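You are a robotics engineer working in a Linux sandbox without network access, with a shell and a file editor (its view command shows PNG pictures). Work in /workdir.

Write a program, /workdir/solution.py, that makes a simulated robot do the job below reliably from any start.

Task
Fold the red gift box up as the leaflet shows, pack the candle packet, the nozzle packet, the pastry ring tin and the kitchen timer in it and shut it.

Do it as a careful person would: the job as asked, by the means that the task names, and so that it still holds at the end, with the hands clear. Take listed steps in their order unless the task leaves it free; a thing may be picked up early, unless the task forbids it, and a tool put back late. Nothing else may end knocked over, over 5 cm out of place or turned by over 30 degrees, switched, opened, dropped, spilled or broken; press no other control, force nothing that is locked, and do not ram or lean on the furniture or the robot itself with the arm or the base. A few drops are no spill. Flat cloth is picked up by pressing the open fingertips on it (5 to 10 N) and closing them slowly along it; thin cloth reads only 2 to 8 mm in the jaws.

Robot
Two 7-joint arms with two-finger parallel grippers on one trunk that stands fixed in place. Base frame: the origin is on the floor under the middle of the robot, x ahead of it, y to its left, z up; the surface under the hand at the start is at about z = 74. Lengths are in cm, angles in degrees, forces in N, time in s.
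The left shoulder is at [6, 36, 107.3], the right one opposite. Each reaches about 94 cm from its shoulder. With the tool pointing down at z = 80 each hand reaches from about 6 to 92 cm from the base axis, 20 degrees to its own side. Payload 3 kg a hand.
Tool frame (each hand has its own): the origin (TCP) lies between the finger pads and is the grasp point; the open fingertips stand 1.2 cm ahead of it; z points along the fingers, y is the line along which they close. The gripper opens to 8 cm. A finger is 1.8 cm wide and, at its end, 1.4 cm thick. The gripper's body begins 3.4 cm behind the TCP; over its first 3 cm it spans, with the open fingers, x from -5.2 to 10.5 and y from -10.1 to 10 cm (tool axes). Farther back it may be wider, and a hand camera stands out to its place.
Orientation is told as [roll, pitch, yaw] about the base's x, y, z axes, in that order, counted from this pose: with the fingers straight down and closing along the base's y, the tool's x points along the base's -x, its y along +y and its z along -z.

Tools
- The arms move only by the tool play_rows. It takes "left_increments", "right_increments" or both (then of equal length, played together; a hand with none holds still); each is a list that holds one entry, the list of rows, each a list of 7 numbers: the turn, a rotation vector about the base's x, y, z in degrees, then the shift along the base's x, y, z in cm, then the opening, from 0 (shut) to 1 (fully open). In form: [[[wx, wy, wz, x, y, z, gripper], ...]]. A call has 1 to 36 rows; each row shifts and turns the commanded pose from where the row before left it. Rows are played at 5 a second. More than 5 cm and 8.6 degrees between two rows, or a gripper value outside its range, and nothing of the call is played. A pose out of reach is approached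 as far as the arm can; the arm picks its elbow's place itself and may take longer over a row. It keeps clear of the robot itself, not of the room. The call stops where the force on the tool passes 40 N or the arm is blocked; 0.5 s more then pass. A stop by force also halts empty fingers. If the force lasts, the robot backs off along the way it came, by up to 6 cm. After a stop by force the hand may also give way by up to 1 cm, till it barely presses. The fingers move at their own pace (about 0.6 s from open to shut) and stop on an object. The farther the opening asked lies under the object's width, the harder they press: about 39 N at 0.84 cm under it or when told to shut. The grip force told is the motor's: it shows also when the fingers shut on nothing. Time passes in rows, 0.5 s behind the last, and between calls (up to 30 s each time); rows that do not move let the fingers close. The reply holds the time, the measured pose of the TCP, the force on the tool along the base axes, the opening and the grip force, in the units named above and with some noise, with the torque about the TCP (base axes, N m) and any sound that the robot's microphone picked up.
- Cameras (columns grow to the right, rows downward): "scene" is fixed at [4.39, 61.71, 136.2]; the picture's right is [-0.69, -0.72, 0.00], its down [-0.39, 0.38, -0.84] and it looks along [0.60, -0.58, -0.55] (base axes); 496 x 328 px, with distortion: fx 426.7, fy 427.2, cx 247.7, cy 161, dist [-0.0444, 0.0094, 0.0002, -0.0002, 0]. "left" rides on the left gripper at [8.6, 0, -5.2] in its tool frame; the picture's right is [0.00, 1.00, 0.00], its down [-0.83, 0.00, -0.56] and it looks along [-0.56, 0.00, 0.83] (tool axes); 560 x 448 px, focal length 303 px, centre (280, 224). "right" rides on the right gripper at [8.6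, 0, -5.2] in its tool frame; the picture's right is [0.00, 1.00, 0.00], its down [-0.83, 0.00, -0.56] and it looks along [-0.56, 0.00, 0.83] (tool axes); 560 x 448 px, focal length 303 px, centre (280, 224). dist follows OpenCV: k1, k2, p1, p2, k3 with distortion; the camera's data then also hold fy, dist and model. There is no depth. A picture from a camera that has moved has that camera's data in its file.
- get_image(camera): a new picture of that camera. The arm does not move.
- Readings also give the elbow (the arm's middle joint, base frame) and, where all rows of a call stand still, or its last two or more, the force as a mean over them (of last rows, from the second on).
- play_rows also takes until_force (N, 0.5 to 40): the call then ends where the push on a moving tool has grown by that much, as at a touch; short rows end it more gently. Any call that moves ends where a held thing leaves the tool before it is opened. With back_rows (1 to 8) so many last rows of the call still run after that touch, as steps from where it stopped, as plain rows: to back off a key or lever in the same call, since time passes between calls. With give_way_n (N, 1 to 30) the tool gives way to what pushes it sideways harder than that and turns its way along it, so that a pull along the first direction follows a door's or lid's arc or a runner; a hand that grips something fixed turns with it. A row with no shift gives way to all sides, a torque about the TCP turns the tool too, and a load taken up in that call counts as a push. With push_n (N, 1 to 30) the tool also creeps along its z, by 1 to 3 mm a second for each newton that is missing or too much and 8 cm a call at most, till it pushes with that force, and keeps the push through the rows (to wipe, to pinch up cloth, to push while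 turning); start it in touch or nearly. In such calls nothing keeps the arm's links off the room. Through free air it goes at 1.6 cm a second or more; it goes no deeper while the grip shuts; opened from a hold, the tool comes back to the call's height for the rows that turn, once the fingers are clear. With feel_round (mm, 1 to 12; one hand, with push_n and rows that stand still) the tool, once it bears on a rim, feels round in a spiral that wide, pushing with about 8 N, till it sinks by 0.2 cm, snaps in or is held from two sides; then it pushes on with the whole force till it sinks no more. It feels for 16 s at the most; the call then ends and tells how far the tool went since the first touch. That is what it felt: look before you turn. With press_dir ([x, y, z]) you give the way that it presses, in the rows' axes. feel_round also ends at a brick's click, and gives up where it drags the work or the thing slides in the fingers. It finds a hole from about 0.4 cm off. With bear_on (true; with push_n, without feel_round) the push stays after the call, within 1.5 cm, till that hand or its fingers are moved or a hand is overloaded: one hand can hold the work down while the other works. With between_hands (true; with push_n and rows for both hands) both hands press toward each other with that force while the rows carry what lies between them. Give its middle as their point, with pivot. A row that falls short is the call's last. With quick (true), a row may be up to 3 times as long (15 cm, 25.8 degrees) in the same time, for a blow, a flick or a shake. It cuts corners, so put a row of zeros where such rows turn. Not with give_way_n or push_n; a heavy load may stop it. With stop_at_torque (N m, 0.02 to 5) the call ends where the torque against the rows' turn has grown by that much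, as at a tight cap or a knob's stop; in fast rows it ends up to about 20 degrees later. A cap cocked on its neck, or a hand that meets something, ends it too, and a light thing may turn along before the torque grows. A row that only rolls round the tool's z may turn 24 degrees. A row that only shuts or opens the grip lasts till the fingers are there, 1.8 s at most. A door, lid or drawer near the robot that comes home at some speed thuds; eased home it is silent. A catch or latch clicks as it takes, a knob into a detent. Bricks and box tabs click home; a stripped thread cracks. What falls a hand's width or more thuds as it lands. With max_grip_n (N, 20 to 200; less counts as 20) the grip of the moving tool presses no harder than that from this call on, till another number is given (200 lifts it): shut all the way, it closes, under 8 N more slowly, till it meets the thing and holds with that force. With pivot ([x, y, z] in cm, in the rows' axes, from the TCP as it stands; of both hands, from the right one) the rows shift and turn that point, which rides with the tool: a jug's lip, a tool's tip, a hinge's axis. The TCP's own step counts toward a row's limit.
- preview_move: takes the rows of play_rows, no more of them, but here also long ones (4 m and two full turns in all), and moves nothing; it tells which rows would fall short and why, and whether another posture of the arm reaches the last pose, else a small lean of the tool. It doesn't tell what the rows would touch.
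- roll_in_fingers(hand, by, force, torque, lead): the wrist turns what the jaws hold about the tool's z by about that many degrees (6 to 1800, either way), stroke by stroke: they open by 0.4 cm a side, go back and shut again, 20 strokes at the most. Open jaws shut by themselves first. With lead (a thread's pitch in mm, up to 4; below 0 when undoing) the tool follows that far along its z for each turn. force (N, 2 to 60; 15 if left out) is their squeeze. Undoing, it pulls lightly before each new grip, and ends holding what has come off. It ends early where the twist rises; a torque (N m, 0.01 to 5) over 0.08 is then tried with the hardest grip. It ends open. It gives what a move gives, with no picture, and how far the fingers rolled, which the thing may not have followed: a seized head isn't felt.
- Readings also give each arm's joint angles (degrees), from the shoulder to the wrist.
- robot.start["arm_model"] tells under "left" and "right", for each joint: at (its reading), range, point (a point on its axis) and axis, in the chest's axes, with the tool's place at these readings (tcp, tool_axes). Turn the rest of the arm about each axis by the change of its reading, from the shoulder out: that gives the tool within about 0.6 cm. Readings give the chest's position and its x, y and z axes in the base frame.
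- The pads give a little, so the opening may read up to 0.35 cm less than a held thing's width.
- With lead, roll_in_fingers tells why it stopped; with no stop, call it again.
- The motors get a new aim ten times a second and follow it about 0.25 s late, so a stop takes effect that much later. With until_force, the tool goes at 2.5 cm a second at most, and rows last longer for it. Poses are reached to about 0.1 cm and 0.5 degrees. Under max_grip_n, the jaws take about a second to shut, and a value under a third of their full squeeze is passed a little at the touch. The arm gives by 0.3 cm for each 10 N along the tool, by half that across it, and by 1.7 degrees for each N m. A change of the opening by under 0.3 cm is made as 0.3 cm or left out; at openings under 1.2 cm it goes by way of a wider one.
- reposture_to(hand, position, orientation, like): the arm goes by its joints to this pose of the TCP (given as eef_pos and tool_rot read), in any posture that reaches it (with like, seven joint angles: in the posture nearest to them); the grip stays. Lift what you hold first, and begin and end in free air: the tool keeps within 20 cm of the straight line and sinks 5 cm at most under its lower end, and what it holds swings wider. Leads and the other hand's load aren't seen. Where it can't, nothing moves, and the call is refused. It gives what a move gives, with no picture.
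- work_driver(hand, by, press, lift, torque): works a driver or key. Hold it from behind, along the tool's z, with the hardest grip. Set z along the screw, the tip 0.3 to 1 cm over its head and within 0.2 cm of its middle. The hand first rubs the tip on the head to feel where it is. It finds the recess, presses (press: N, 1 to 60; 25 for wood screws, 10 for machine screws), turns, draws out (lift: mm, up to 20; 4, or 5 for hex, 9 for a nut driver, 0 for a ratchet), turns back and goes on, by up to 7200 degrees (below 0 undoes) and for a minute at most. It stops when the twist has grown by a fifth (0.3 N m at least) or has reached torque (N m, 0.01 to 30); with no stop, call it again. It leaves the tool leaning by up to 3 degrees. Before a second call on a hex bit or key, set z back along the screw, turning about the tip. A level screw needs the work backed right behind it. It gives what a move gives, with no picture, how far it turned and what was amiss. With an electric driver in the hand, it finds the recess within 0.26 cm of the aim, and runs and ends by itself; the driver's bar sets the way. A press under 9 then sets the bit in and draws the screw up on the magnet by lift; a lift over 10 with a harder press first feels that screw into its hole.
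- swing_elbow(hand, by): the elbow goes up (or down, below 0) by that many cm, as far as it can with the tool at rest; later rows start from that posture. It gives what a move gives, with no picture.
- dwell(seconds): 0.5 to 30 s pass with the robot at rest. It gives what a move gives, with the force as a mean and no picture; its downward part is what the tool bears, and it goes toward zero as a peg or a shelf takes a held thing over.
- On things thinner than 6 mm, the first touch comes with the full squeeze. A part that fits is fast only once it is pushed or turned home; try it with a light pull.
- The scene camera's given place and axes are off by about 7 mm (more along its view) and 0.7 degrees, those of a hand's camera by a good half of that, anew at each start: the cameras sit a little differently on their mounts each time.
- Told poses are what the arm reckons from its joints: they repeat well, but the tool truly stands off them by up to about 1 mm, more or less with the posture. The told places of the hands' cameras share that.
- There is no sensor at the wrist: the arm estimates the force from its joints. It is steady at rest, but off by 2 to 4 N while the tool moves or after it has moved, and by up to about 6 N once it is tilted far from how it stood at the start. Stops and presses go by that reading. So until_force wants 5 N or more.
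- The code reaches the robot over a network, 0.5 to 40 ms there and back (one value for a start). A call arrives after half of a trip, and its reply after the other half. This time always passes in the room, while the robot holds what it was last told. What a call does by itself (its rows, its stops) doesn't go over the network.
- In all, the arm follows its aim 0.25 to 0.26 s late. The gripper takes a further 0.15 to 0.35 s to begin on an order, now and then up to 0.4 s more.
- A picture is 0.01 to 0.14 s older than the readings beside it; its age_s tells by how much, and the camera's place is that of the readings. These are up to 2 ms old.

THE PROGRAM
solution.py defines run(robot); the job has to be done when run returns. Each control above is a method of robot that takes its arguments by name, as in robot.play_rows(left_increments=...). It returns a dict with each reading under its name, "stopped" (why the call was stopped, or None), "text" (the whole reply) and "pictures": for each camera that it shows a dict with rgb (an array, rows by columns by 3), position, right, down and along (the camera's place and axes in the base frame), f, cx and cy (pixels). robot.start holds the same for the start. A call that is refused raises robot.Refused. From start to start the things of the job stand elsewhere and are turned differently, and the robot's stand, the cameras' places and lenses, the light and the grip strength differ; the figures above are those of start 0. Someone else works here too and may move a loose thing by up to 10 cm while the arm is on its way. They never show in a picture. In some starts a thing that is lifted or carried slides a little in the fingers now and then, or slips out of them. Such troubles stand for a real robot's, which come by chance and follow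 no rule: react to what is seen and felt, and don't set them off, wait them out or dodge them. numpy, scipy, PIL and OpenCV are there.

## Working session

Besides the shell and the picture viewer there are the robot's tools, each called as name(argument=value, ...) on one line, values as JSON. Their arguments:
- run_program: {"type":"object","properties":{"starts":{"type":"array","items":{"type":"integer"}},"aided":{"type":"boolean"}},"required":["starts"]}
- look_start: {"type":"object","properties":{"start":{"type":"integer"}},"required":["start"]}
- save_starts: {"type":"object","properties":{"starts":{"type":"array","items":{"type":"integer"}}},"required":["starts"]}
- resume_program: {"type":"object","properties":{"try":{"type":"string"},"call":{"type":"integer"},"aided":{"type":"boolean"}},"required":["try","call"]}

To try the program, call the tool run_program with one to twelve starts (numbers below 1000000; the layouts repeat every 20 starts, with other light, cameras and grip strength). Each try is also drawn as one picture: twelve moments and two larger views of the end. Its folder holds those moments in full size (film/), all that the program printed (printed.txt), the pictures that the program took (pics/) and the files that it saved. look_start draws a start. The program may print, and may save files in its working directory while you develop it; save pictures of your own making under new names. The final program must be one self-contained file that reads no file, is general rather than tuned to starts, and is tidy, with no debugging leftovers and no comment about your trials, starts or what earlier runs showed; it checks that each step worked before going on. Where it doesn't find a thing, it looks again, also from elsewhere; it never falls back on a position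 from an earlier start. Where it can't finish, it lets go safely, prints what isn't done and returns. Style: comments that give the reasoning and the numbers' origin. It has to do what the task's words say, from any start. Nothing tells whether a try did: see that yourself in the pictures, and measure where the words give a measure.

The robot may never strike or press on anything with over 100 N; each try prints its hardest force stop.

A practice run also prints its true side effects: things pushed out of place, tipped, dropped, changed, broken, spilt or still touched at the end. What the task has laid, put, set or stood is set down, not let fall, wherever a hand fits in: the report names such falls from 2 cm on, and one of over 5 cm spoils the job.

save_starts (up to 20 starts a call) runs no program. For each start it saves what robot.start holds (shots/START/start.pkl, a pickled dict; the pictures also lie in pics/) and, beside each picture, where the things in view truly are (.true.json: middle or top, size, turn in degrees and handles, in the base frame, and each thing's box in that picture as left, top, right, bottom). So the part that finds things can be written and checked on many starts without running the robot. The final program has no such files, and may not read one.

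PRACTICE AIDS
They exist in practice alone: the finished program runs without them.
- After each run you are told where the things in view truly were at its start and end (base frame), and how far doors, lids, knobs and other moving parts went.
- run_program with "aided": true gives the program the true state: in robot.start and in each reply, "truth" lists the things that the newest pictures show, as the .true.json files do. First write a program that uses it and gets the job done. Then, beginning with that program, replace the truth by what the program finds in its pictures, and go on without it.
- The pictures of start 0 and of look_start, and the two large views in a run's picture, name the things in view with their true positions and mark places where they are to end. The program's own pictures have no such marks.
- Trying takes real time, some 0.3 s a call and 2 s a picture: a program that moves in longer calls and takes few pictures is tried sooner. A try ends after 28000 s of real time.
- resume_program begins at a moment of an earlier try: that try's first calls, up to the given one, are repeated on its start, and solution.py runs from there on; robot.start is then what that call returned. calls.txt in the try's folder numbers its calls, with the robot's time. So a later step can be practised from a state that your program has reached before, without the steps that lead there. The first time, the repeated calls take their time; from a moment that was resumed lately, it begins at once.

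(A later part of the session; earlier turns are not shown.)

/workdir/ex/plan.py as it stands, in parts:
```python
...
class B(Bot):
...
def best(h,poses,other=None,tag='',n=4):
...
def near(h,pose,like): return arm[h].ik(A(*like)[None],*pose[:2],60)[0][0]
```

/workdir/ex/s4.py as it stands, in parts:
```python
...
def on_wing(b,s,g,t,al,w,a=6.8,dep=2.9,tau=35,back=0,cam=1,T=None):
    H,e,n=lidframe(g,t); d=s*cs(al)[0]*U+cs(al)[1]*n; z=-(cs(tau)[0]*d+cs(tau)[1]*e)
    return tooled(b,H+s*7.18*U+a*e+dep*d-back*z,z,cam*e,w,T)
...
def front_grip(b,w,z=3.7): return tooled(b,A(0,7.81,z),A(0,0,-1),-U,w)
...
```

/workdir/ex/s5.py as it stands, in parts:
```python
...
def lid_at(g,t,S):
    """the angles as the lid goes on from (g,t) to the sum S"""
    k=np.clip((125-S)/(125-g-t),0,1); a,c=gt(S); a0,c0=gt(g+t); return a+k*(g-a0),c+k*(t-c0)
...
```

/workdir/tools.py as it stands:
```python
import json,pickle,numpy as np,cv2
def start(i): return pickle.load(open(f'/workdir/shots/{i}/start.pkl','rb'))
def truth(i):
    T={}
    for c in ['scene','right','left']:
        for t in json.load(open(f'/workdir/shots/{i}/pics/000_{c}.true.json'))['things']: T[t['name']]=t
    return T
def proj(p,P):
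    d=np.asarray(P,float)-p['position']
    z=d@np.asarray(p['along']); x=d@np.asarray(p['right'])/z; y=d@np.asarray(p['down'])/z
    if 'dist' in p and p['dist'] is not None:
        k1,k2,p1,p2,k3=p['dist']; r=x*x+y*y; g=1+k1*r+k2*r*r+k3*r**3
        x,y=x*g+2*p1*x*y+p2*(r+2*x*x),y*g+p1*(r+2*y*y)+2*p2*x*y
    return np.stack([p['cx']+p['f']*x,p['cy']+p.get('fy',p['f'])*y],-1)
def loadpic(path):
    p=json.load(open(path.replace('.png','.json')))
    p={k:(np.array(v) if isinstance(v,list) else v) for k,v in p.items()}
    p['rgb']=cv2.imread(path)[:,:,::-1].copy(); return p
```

```bash
cd /workdir; cat > ex/t7.py <<'E'
exec(open('/workdir/ex/plan.py').read()); exec(open('/workdir/ex/s5.py').read())
print(arm['left'].lo,arm['left'].hi)
for c,yaw in (((52,-24),-22),((50,-22),-10)):
    b=B(c,yaw); ql=near('left',front_grip(b,0,4),[38.9,53.2,10.4,82.1,-11.6,45.8,31.3]); print(c,yaw,ql.round())
    W=lambda g,t,w,**k:on_wing(b,1,g,t,50,w,cam=1,tau=60,a=11.6,dep=2.7,**k)
    for top in (120,110): best('right',[W(33,0,0,back=6)]+[W(*lid_at(33,0,x),0) for x in np.linspace(33,top,12)],ql,'raise%d'%top,7)
E
python ex/t7.py
```

```text
[-164.  -99. -164.    6. -164.  -33. -209.] [164.  99. 164. 174. 164. 179. 119.]
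(52, -24) -22 [ 39.  53.  10.  82. -12.  46.  31.]
raise120 margin 47 clear -3 [7, 22, -35, 121, 43, 74, -91] -> [45, 51, -37, 86, -3, 98, -14] elbow [ 25. -39. 134.]
raise120 margin 46 clear -3 [-20, 18, -7, 122, 34, 69, -86] -> [23, 45, -8, 85, -20, 101, -2] elbow [ 22. -43. 135.]
raise120 margin 46 clear -2 [-95, 49, 72, 123, -17, 62, -48] -> [-11, 53, 40, 82, -45, 114, 15] elbow [ 12. -62. 126.]
raise120 margin 46 clear -2 [-48, 19, 22, 123, 25, 65, -79] -> [6, 46, 15, 84, -31, 106, 6] elbow [ 20. -47. 135.]
raise120 margin 45 clear -2 [-72, 26, 47, 123, 13, 61, -71] -> [-4, 49, 28, 83, -38, 110, 11] elbow [ 17. -52. 133.]
raise120 margin 29 clear -4 [29, 35, -61, 119, 55, 85, -99] -> [62, 70, -65, 85, 20, 101, -31] elbow [ 28. -32. 131.]
raise120 margin 21 clear -2 [-101, 76, 83, 121, -43, 75, -29] -> [-19, 60, 53, 81, -53, 120, 19] elbow [  8. -68. 114.]
raise110 margin 48 clear -2 [14, 25, -44, 120, 46, 77, -94] -> [53, 48, -48, 96, 6, 89, -24] elbow [ 26. -37. 133.]
raise110 margin 47 clear -3 [-9, 19, -19, 121, 37, 71, -88] -> [30, 37, -19, 96, -11, 90, -10] elbow [ 23. -41. 135.]
raise110 margin 46 clear -2 [-34, 18, 8, 122, 30, 67, -82] -> [8, 36, 6, 95, -23, 93, -1] elbow [ 21. -45. 135.]
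raise110 margin 46 clear -2 [-95, 49, 72, 123, -17, 62, -48] -> [-21, 46, 44, 93, -42, 103, 12] elbow [ 12. -62. 126.]
raise110 margin 45 clear -2 [-59, 21, 33, 123, 21, 63, -76] -> [-6, 38, 24, 94, -31, 97, 4] elbow [ 19. -49. 134.]
raise110 margin 25 clear -5 [36, 44, -70, 118, 62, 93, -103] -> [68, 74, -76, 94, 33, 98, -44] elbow [ 30. -28. 128.]
raise110 margin 21 clear -1 [-101, 76, 83, 121, -43, 75, -29] -> [-31, 55, 59, 92, -52, 111, 18] elbow [  8. -68. 114.]
(50, -22) -10 [ 40.  46.   9.  95. -10.  39.  44.]
raise120 margin 52 clear -3 [2, 26, -25, 112, 37, 78, -93] -> [47, 45, -30, 92, -13, 93, -14] elbow [ 27. -39. 132.]
raise120 margin 51 clear -2 [-76, 41, 59, 115, -6, 68, -62] -> [-4, 48, 35, 89, -46, 108, 9] elbow [ 19. -58. 128.]
raise120 margin 51 clear -3 [-23, 23, 1, 113, 27, 73, -86] -> [25, 41, -2, 91, -27, 97, -3] elbow [ 25. -44. 133.]
raise120 margin 51 clear -2 [-50, 27, 30, 114, 15, 69, -78] -> [7, 43, 20, 90, -38, 103, 4] elbow [ 22. -49. 132.]
raise120 margin 36 clear -4 [23, 35, -51, 111, 48, 86, -100] -> [68, 63, -60, 92, 11, 92, -31] elbow [ 29. -33. 130.]
raise120 margin 32 clear -2 [-88, 65, 77, 113, -32, 75, -43] -> [-13, 54, 48, 88, -53, 114, 13] elbow [ 15. -65. 119.]
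raise120 margin 18 clear -7 [-146, -47, 114, 110, 59, 96, -106] -> [-104, -80, 105, 91, 28, 98, -44] elbow [ 31. -28. 126.]
raise110 margin 52 clear -2 [14, 30, -39, 112, 43, 82, -97] -> [59, 45, -48, 101, 1, 84, -27] elbow [ 28. -36. 132.]
raise110 margin 51 clear -2 [-11, 24, -12, 113, 32, 75, -89] -> [31, 34, -14, 100, -18, 86, -12] elbow [ 26. -41. 133.]
raise110 margin 51 clear -2 [-79, 45, 63, 114, -10, 68, -59] -> [-15, 42, 41, 97, -44, 100, 6] elbow [ 18. -59. 127.]
raise110 margin 51 clear -3 [-34, 24, 13, 114, 23, 71, -83] -> [11, 34, 9, 99, -29, 90, -4] elbow [ 24. -46. 133.]
raise110 margin 28 clear -2 [-88, 69, 79, 112, -36, 77, -41] -> [-25, 50, 56, 96, -53, 107, 11] elbow [ 15. -66. 117.]
raise110 margin 26 clear -6 [33, 46, -65, 110, 58, 95, -106] -> [76, 73, -76, 99, 31, 91, -49] elbow [ 31. -28. 127.]
raise110 margin 19 clear -7 [-145, -49, 112, 109, 61, 98, -107] -> [-103, -77, 101, 98, 35, 93, -51] elbow [ 32. -27. 126.]
```

```bash
cd /workdir; ls; cat mk.sh; wc -l ex/*.py fake.py tools.py
```

```text
ex
fake.py
lay.py
mk.sh
mont.py
pics
runs
scan.py
shots
solution.py
start0
t.py
tools.py
v
cat ex/lib.py ex/arms.py "$@" > solution.py
   25 ex/arms.py
   12 ex/click.py
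   36 ex/e1.py
   24 ex/e2.py
   19 ex/e3.py
   20 ex/e4.py
   24 ex/e5.py
   27 ex/e6.py
   17 ex/e7.py
   25 ex/e8.py
   14 ex/e9.py
   10 ex/f1.py
   28 ex/kin.py
  106 ex/lib.py
   20 ex/plan.py
    2 ex/r1.py
    2 ex/r2.py
    6 ex/r3.py
   61 ex/s1.py
   74 ex/s2.py
   56 ex/s3.py
   51 ex/s4.py
   47 ex/s5.py
   19 ex/t1.py
   19 ex/t2.py
   21 ex/t3.py
   21 ex/t4.py
   16 ex/t5.py
   22 ex/t6.py
    6 ex/t7.py
   78 fake.py
   18 tools.py
  926 total
```

```bash
cd /workdir; cat ex/lib.py ex/arms.py
```

```text
import time
import numpy as np, cv2
from scipy.spatial.transform import Rotation as Rot, Slerp
R0=np.diag([-1.,1,-1])
def rx(a): return Rot.from_euler('x',a,degrees=True).as_matrix()
def ry(a): return Rot.from_euler('y',a,degrees=True).as_matrix()
def rz(a): return Rot.from_euler('z',a,degrees=True).as_matrix()
def A(*a): return np.array(a,float)
class Bot:
    def __init__(s,robot):
        s.r=robot; s.last=robot.start; s.cmd={}; s.T={}; s.n=0
        for h in ('left','right'):
            p,R=s.meas(h); s.cmd[h]=(p,R,min(1,s.last[h+'_grip_width']/8))
        s.note(robot.start)
    def note(s,o):
        t=o.get('truth')
        if t:
            if isinstance(t,dict): t=t.get('things',t)
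            for x in t: s.T[x['name'].replace('red gift box ','')]=dict(x,n=s.n)
    def meas(s,h):
        o=s.last
        return np.array(o[h+'_eef_pos'],float), Rot.from_euler('xyz',o[h+'_tool_rot'],degrees=True).as_matrix()@R0
    def F(s,h): return np.array(s.last[h+'_ft_force'])
    def frame(s):
        b=s.T['red gift box']; s.c=A(b['centre'][0],b['centre'][1],74.0); s.B=rz(b['yaw']-180)
    def W(s,p): return s.c+s.B@np.array(p,float)
    def L(s,p): return s.B.T@(np.array(p,float)-s.c)
    def rows(s,h,poses):
        p,R,g=s.cmd[h]; out=[]
        for q,Q,g in poses:
            out.append([*Rot.from_matrix(Q@R.T).as_rotvec(degrees=True),*(q-p),float(np.clip(g,0,1))]); p,R=q,Q
        return [[float(x) for x in r] for r in out]
    def play(s,poses,**kw):
        n=max(len(v) for v in poses.values())
        poses={h:list(v)+[v[-1]]*(n-len(v)) for h,v in poses.items()}
        for i in range(0,n,36):
            a={h+'_increments':[s.rows(h,v[i:i+36])] for h,v in poses.items()}
            o=s.r.play_rows(**a,**kw); s.n+=1; s.last=o; s.note(o)
            cl=clearance(o)
            if cl[0]<2.5: print('  CLEAR',s.n,cl)
            for h,v in poses.items():
                s.cmd[h]=v[i:i+36][-1]
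                err=np.linalg.norm(s.meas(h)[0]-s.cmd[h][0])
                extra=[l for l in o['text'].split('\n') if not l.startswith(('left_','right_','clock','chest','left joints','right joints')) and 'as much as' not in l and 'stops so far' not in l]
                if any(extra) and h==list(poses)[0]: print('  NOTE',s.n,h,round(err,2),' | '.join(extra)[:200])
                if o['stopped'] or 'push_n' in kw or err>1.6: s.cmd[h]=(*s.meas(h),s.cmd[h][2])
            if o['stopped']:
                if 'until_force' not in kw and ABORT: s.st('STOP'); s.angles(); raise SystemExit
                break
        return o
    def line(s,a,b,step=4.,turn=8.):
        ang=np.degrees(Rot.from_matrix(b[1]@a[1].T).magnitude())
        n=int(max(1,np.ceil(np.linalg.norm(b[0]-a[0])/step),np.ceil(ang/turn)))
        sl=Slerp([0,1],Rot.from_matrix([a[1],b[1]]))
        return [(a[0]+(b[0]-a[0])*k/n,sl(k/n).as_matrix(),a[2]+(b[2]-a[2])*k/n) for k in range(1,n+1)]
    def via(s,h,pts,step=4.,turn=8.):
        out=[]; a=s.cmd[h]
        for b in pts: out+=s.line(a,b,step,turn); a=b
        return out
    def sync(s,h): s.cmd[h]=(*s.meas(h),s.cmd[h][2])
    def go(s,left=None,right=None,step=4.,turn=8.,**kw):
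        P={h:s.via(h,v if isinstance(v,list) else [v],step,turn) for h,v in (('left',left),('right',right)) if v is not None}
        return s.play(P,**kw)
    def pose(s,p,R,g,off=(0,0,1.2)):
        """box-frame point p is met by tool-frame point off; R is the tool's turn from straight down, box frame"""
        Q=s.B@R@R0
        return (s.W(p)-Q@np.array(off,float),Q,g)
    def tip(s,h,off=(0,0,1.2)):
        p,R=s.meas(h); return s.L(p+R@np.array(off,float))
    def look(s,c):
        o=s.r.get_image(camera=c); s.n+=1; s.note(o); return o['pictures'][c]
    def angles(s,tag=''):
        b=s.T['red gift box']
        print(tag,'#%d'%s.n,'| box',np.round(s.L(b['centre']),1),b['yaw'],b['tilt'],' '.join(''.join(w[0] for w in k.split()).upper()+('w' if 'wing' in k else '')+'=%g'%v['now'] for k,v in s.T.items() if 'now' in v and v['n']==s.n and abs(v['now'])>0.4))
    def st(s,tag=''):
        print(tag,'t',s.last['clock'],*[f"{h[0]} {np.round(s.tip(h),2)} F {np.round(s.B.T@s.F(h),1)} w {s.last[h+'_grip_width']}" for h in ('left','right')])
ABORT=True
np.set_printoptions(precision=2,suppress=True,linewidth=200)
def survey(b):
    b.go(left=b.pose((-6,14,28),rz(0),1),right=b.pose((-6,-16,28),rz(0),1))
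    b.look('left'); b.look('right'); print(len([k for k,v in b.T.items() if v['n']==b.n and 'now' in v]),'hinges')
def hold(b,h,p,R,g,N=24):
    b.go(**{h:b.pose((p[0],p[1],1.4),R,g)},step=3); b.sync(h)
    b.go(**{h:b.pose((p[0],p[1],-.5),R,g)},step=.3,until_force=6); b.sync(h)
    b.play({h:[b.cmd[h]]*6},push_n=N,bear_on=True,press_dir=[0,0,-1])

def cs(a): return A(np.cos(np.radians(a)),np.sin(np.radians(a)))
RL,RR=rz(-90),rz(90)
def release(b,h,z=9):
    t=b.tip(h); p,R,g=b.cmd[h]
    b.go(**{h:[(p+A(0,0,2),R,g)]},step=2.5); b.sync(h); p,R,g=b.cmd[h]; t=b.tip(h)
    b.go(**{h:(p+A(0,0,z-t[2]),R,g)},step=2.5)
def dwell(b,t):
    o=b.r.dwell(seconds=t); b.n+=1; b.last=o; b.note(o)
def yawof(R): return np.degrees(np.arctan2(R[1,1],R[0,1]))
def grab(b,h):
    p,R=b.meas(h); b.anchor=(h,b.L(p),yawof(R)-yawof(b.B))
def track(b):
    h,q,a=b.anchor; p,R=b.meas(h)
    b.B=rz(yawof(R)-a-90); c=p-b.B@q; b.c=A(c[0],c[1],74.)

def drag(b,h,c,yaw):
    hh,q,a=b.anchor; p,R,g=b.cmd[h]
    D=rz(yaw)@b.B.T; goal=A(c[0],c[1],74)+rz(yaw)@q; goal[2]=p[2]
    b.go(**{h:(goal,D@R,g)},step=1,turn=3,push_n=18)
    b.play({h:[b.cmd[h]]*5},push_n=20,bear_on=True); track(b); b.angles('dragged')
def _dh(a,d,al,q):
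    ca,sa,c,s=np.cos(al),np.sin(al),np.cos(q),np.sin(q)
    return np.array([[c,-s,0,a],[s*ca,c*ca,-sa,-d*sa],[s*sa,c*sa,ca,d*ca],[0,0,0,1]])
_H=np.pi/2
_DH=[(0,33.3,0),(0,0,-_H),(0,31.6,_H),(8.25,0,_H),(-8.25,38.4,-_H),(0,0,_H),(8.8,0,_H)]
_SP={2:[(0,0,-12,6),(0,0,-6,6),(8.25,0,0,5.7),(8.25,5.5,0,5.7),(4,3,-2,5.7)],
3:[(0,0,0,5.7),(0,0,5.5,5.7),(-8.25,6,0,5.7),(-8.25,10,0,5.7),(-4,3,3,5.7)],
4:[(0,0,-22,5.7),(0,3,-19,5.3),(0,6,-15,4.3),(0,8,-10,3.8),(0,8.5,-5,4.2),(0,8,0,5.2),(0,5,0,5.2)],
5:[(0,0,0,5),(0,0,2,5),(8.8,0,0,4.7),(8.8,4,0,4.6),(8.8,-3,0,4.6),(4.4,1.5,0,5)],
6:[(0,0,7.5,4.6),(4.3,4.3,8,3.2)]}
def spheres(o,h):
    a=np.radians(o[h+'_joint angles'])*[-1,1,-1,1,-1,1,-1]; q=[-a[0],a[1],-a[2],-a[3],-a[4],np.pi-a[5],np.pi/4-a[6]]
    T=np.diag([1.,-1 if h=='left' else 1,1,1]); T[:3,3]=(6,36 if h=='left' else -36,74); out=[]
    for i,(x,d,al) in enumerate(_DH):
        T=T@_dh(x,d,al,q[i])
        for s in _SP.get(i,[]): out.append([*(T@[*s[:3],1])[:3],s[3],i+1])
    p=np.array(o[h+'_eef_pos']); R=Rot.from_euler('xyz',o[h+'_tool_rot'],degrees=True).as_matrix()@R0
    for y in np.linspace(-7.6,7.6,6):
        for z in (-5.8,-8.5): out.append([*(p+R@[0,y,z]),2.5,8])
    out+= [[*(p+R@[9,0,-6.5]),2.2,9],[*(p+R@[5,0,-8]),2,9],[*(p+R@[-3.8,0,-5.4]),2,11],[*(p+R@[-3.8,0,-7.3]),2,11],[*p,1.5,10]]
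    return np.array(out),(T@[0,0,21.04,1])[:3]-p
def clearance(o):
    a,_=spheres(o,'left'); c,_=spheres(o,'right')
    d=np.linalg.norm(a[:,None,:3]-c[None,:,:3],axis=2)-a[:,None,3]-c[None,:,3]
    i,j=np.unravel_index(d.argmin(),d.shape); return round(float(d.min()),1),int(a[i,4]),int(c[j,4])
```

```bash
cd /workdir; cat ex/s2.py ex/s3.py ex/click.py
```

```text
SG={'left':1,'right':-1}; OTHER={'left':'right','right':'left'}; ACROSS={'left':RL,'right':RR}
def lean(h,a): return rx(-a*SG[h])@ACROSS[h]
def press(b,h,p,N=24,g=1,a=22):
    b.frame(); hold(b,h,p,lean(h,a),g,N); b.frame()
def prep(b):
    b.frame()
    b.go(left=b.pose((-14,12,32),rz(0),1),right=b.pose((-14,-14,32),rz(0),1)); b.look('left'); b.look('right')
    b.go(left=(A(50,0,92),RL@R0,1),right=(A(50,-30,92),RR@R0,1))
    b.last=b.r.swing_elbow(hand='right',by=-12); b.n+=1; b.sync('right')
def lift_side(b,h,s,top=56,bite=.7,hu=0,hg=1):
    b.frame(); v=6*SG[h]; name='right side' if s<0 else 'left side'; y=s*SG[h]
    press(b,OTHER[h],(hu,-2.5*SG[h]),g=hg)
    off=(0,-1.4*y,1.2); P=lambda r,z:b.pose((s*(7.65+r),v,z),ry(-1*s)@lean(h,0),0,off)
    def pr(): V and print('   %s%s=%s'%(np.round(b.tip(h,off)[[0,2]],2),np.round(b.F(h)[[0,2]],1),b.T[name]['now']),np.round(b.L(b.T['red gift box']['centre'])[0],1),b.F(OTHER[h]))
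    b.go(**{h:[P(2,8),P(2,1.2)]},step=3); b.sync(h)
    b.go(**{h:P(2,-.3)},step=.3,until_force=5); z=b.tip(h,off)[2]-.3-.12
    b.go(**{h:[P(2,1),P(5.4,1),P(5.4,z+.4)]},step=1.5); b.sync(h)
    b.play({h:b.via(h,[P(5.3,z),P(4.9-bite,z)],step=.25)}); pr()
    b.play({h:[P(4.9*cs(a)[0]-bite,z+4.9*cs(a)[1]) for a in (2,4,7,10,13,16,19,22,24)]}); pr()
    dwell(b,2); pr()
    b.go(**{h:[P(4.5,1),P(5.6,.8),P(5.6,3)]},step=.5); b.angles('A')
    off=(0,4*y,1.2); P=lambda r,z:b.pose((s*(7.65+r),v,z),ry(2.6*s)@lean(h,0),1,off)
    b.go(**{h:[P(5.5,3),P(5.5,3),P(5.5,3),P(5.5,.2)]},step=2); b.sync(h)
    b.play({h:b.via(h,[P(5.3,.2),P(4.4,.2)],step=.25)}); pr()
    b.play({h:[P(4.9*cs(a)[0]-np.interp(a,[25,55],[.5,.3]),.2+4.9*(cs(a)[1]-.12)) for a in (9,12,15,18,22,26,*range(30,top+1,5))]}); pr()
    dwell(b,2)
    b.go(**{h:[P(3.9,2.9),P(5.5,2.6),P(5.5,8)]},step=1); b.angles('rest')
def side2(b,h,s,over,a0=30):
    off=(0,4*s*SG[h],1.2); b.frame(); v=-5*SG[h]; R=lean(h,0)
    P=lambda r,z:b.pose((s*(7.65+r),v,z),R,1,off)
    def at(a):
        c,n=cs(a)
        if a<=85: return P(4.9*c+.15*n,.15+4.9*n-.9)
        return P(4.0*c+.15*n,.15+4.0*n-.15*c)
    z0=4.9*cs(a0)[1]-.75
    b.go(**{h:[P(5.6,8),P(5.6,z0)]},step=3); b.sync(h)
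    b.play({h:b.via(h,[at(a0)],step=.5)+[at(a) for a in np.linspace(a0,90,12)]}); b.st(); b.angles('90')
    b.play({h:[at(a) for a in np.linspace(90,over,12)[1:]]}); dwell(b,5); b.st(); b.angles('over %d'%over)
    b.play({h:[at(a) for a in np.linspace(over,70,9)[1:]]+[P(2.8,6),P(2.8,8)]}); b.angles('rest')
def near_side(b):
    yaw=yawof(b.B)-90; h='left' if yaw<5 else 'right'; o=OTHER[h]
    b.go(**{h:b.pose((-10,14*SG[h],12),lean(h,0),1),o:b.pose((0,6*SG[o],10),lean(o,22),1)})
    lift_side(b,h,-1)
    release(b,o,7); b.go(**{o:b.pose((0,15*SG[o],7),lean(o,22),1)}); press(b,o,(0,15*SG[o]))
    side2(b,h,-1,154); release(b,o,9)
def carry(b,h,s,c,yaw=0):
    b.frame(); R=ACROSS[h]
    b.go(**{h:[b.pose((s*7.8,0,8),R,.5),b.pose((s*7.8,0,2.6),R,.5)]},step=3); b.sync(h)
    b.play({h:[b.pose((s*7.65,0,2.6),R,0)]},max_grip_n=20); b.angles('pinched')
    b.c=A(c[0],c[1],74); b.B=rz(yaw)
    b.go(**{h:b.pose((s*7.65,0,2.65),R,0)},step=1.5,turn=3); b.angles('carried')
    b.play({h:[b.pose((s*7.65,0,2.65),R,.4)]}); b.go(**{h:b.pose((s*7.65,0,9),R,.4)}); b.angles('let go')
def far_side(b):
    b.frame(); b.go(left=b.pose((3,5,9),lean('left',22),.75),right=b.pose((8,-8,9),RR,1))
    lift_side(b,'right',1,hu=2.9,hg=.75)
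    release(b,'left',9); b.go(left=b.pose((0,16.5,9),lean('left',22),1)); press(b,'left',(0,16.5))
    assert b.T['left side']['now']>15; side2(b,'right',1,158)
def ear(b,h,s,f,over,z=3.5,r=3.9):
    R=ACROSS[h]; Q=R@R0; ex,ey=Q[:2,0],Q[:2,1]; b.frame()
    def P(a,zz=z,gap=0):
        c,n=cs(a); d=A(-s*n,f*c); nrm=A(s*c,f*n)
        corner=.93*np.tanh(4*nrm@ex)*ex+1.7*np.tanh(4*nrm@ey)*ey
        reach=.93*abs(nrm@ex)+1.7*abs(nrm@ey)
        p=A(s*7.65,f*7.82)+(r+.5*corner@d)*d+(.15+reach+gap)*nrm
        return b.pose((p[0],p[1],zz),R,0)
    b.go(**{h:[P(-8,8,1.2),P(-8,z,1.2)]},step=3); b.sync(h)
    b.play({h:[P(a) for a in np.linspace(-5,over,20)]}); dwell(b,5); b.angles('ear over %d'%over)
    b.play({h:[P(a) for a in np.linspace(over,72,8)[1:]]+[P(72,5.5),P(72,8)]}); b.angles('ear rest')
def ears(b):
    ear(b,'right',1,-1,145); ear(b,'right',-1,-1,152)
    b.go(right=b.pose((0,-17,8),lean('right',22),1)); release(b,'left',8); press(b,'right',(0,-17))
    b.go(left=b.pose((0,16.3,8),RL,0))
    ear(b,'left',1,1,145); ear(b,'left',-1,1,152)
V=True
def palm(b,h,v,a=20,N=22):
    b.frame(); R=lean(h,a); vv=v-2.7*SG[h]
    b.go(**{h:[b.pose((0,vv,8),R,0),b.pose((0,vv,2.4),R,0)]},step=3); b.sync(h)
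    b.go(**{h:b.pose((0,vv,.3),R,0)},step=.3,until_force=6); b.sync(h)
    b.play({h:[b.cmd[h]]*6},push_n=N,bear_on=True,press_dir=[0,0,-1]); b.st('palm'); b.angles(); b.frame()
def front_lift(b):
    h='left'; off=(0,-1.4,1.2); P=lambda v,z,t=-1,u=0:b.pose((u,v,z),rx(-t),0,off)
    b.go(left=[P(15,9),P(15,1.2)],step=3); b.sync(h)
    b.go(left=P(15,-.3),step=.3,until_force=5); z=b.tip(h,off)[2]-.3-.12
    b.go(left=[P(15,1),P(19,1),P(19,z+.4)],step=1.5); b.sync(h)
    b.play({h:b.via(h,[P(18.9,z),P(17.85,z)],step=.25)+[P(8.15+r*cs(a)[0],z+r*cs(a)[1]) for a in (1,2,4,6,8,11,14,17,20,22) for r in [np.interp(a,[0,20],[9.7,9.6])]]})
    dwell(b,3); b.st(); b.angles('A')
    b.go(left=[P(18,1.8),P(18.6,.8),P(19.3,.6),P(19.3,3)],step=.6); b.angles('rest')
    off=(0,4,1.2); P=lambda v,z,t=2.6,u=0:b.pose((u,v,z),rx(-t),1,off)
    b.go(left=[P(19.3,3),P(19.3,3),P(19.3,3),P(19.3,.2)],step=2); b.sync(h)
    b.play({h:b.via(h,[P(18.8,.2),P(18.0,.2)],step=.25)}); b.st('bite'); b.angles()
    for aa in ((7,10,13,16,20,24,28),range(32,66,4)):
        b.play({h:[P(8.15+r*cs(a)[0],r*cs(a)[1]-.6,np.interp(a,[25,60],[2.6,20])) for a in aa for r in [np.interp(a,[4,20,40,70],[9.85,9.6,9.4,9.3])]]}); b.st(); b.angles()
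    dwell(b,2)
    b.go(left=[P(14,7,20),P(17,4.5,10),P(18.5,4.5),P(18.5,9)],step=1); b.angles('rest')
def front_roll(b,u=-5):
    h='left'; off=(0,-1.4,1.2); P=lambda v,z,t=20:b.pose((u,v,z),rx(-t),0,off)
    b.go(left=[P(18.5,9),P(18.5,9),P(18.5,3.6)],step=2); b.sync(h)
    arc=lambda f:(7.9-4*cs(f)[1]+.15*cs(f)[0],5.2+4*cs(f)[0]+.15*cs(f)[1])
    for aa in (range(24,65,4),range(68,106,4)):
        b.play({h:b.via(h,[P(8.15+r*cs(a)[0],.15+r*cs(a)[1]) for a in aa for r in [np.interp(a,[24,100],[9.0,8.6])]],step=.8)}); b.st(); b.angles('up')
    b.play({h:[P(*arc(f)) for f in range(40,71,6)]}); b.st(); b.angles('70')
def front_close(b,u=-5,r0=4.7):
    h='left'
    def C(f,r):
        wt=np.interp(f,[70,90,120,150],[45,57,66,69]); c,n=cs(f)
        return 8.15-.67*cs(wt)[1]-r*n+.15*c,5.07+.67*cs(wt)[0]+r*c+.15*n
    P=lambda v,z,t=0:b.pose((u,v,z),rx(-t),0)
    def pr(t): b.st(); b.angles(t+' grip %g'%b.last['left_gripper_force'])
    b.play({h:[P(*(A(*C(70,r))-A(0,.15)),20) for r in np.linspace(2.7,r0,6)]}); pr('slid')
    p,R,g=b.cmd['right']; b.go(right=[(p+b.B@A(0,-1,2),R,g),(p+b.B@A(0,-3.2,4.6),R,g),(p+b.B@A(0,-12,6),R,g)],step=2.6); b.sync('right')
    b.play({h:[P(*(A(*C(f,r0))-A(0,.2)),t) for f,t in zip(np.linspace(70,86,6),np.linspace(20,0,6))]}); pr('86')
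    J=lambda vi,z,w:b.pose((u,vi+w/2,z),np.eye(3),w/8)
    def lead(rows): return [(p,R,rows[min(i+1,len(rows)-1)][2]) for i,(p,R,g) in enumerate(rows)]
    v0,z0=C(86,r0); z0-=.2
    b.play({h:lead([J(v0,z0,(8.8-v0)*k) for k in np.linspace(0,1,16)])},max_grip_n=200); pr('open')
    w=8.8-v0
    b.play({h:[J(v0,z,w) for z in np.linspace(z0,4.2,6)]}); pr('down'); z=4.2
    while b.last['left_gripper_force']<4 and w>3.5:
        w-=.3; b.play({h:[J(v0+(8.8-v0-w)/2,z,w)]*2}); pr('w %.1f'%w)
    w=b.last['left_grip_width']; z=b.tip(h)[2]; vo=b.tip(h)[1]+w/2
    r1=np.hypot(w-.8,5.35-z); f1=90+np.degrees(np.arctan2(5.35-z,w-.8)); print('r,f',r1,f1)
    for ff in np.array_split(np.arange(f1+3,181,3),6):
        rows=[]
        for f in ff:
            vi,z=C(f,r1-np.interp(f,[f1,160],[0.1,.5])); z-=np.interp(f,[90,150],[.2,0]); rows.append(J(vo-(8.25-vi),z,8.25-vi))
        b.play({h:lead(rows)}); pr('f %d'%f)
    p,R,g=b.cmd[h]; b.play({h:[(p,R,0)]*4}); pr('pinch')
    b.go(left=(p+A(0,0,.3),R,0)); pr('up')
    b.go(left=(p-A(0,0,1.2),R,0),step=.25,until_force=12); pr('down'); b.sync(h); p,R,g=b.cmd[h]
    b.play({h:[(p,R,.5)]*4}); b.angles('opened'); b.go(left=(p+A(0,0,8),R,.5)); b.angles('done')
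def run(robot):
    b=Bot(robot); b.frame(); h='left'
    def pr(t): b.st(); b.angles(t+' grip %g'%b.last['left_gripper_force'])
    u=b.tip(h)[0]
    J=lambda z,w,t=0,vo=8.3:b.pose((u,vo-w/2,z),rx(-t),w/8)
    b.go(left=J(1.45,3.5,-5,8.5),step=.3,max_grip_n=200); pr('low')
    b.play({h:[(*J(1.4,w,-5,8.5)[:2],max(0,w-.9)/8) for w in np.linspace(3.5,1.2,10)]+[(*J(1.4,1.2,-5,8.5)[:2],0)]*3}); pr('closing')
    b.sync(h); v=b.tip(h)[1]
    b.go(left=J(1.0,1.7,0,v+.6)); b.play({h:[b.cmd[h]]*2}); pr('loose'); b.sync(h); p,R,g=b.cmd[h]
    o=b.go(left=(p-A(0,0,1.4),R,g),step=.25,until_force=22); pr('down'); print(o['text']); b.sync(h); p,R,g=b.cmd[h]
    b.play({h:[(p+A(0,0,.5),R,.5)]*4}); b.angles('opened'); b.go(left=(p+A(0,0,8),R,.5)); b.angles('done')
    b.go(left=b.pose((-9,-2,14),rz(0),1)); b.look('left')
```

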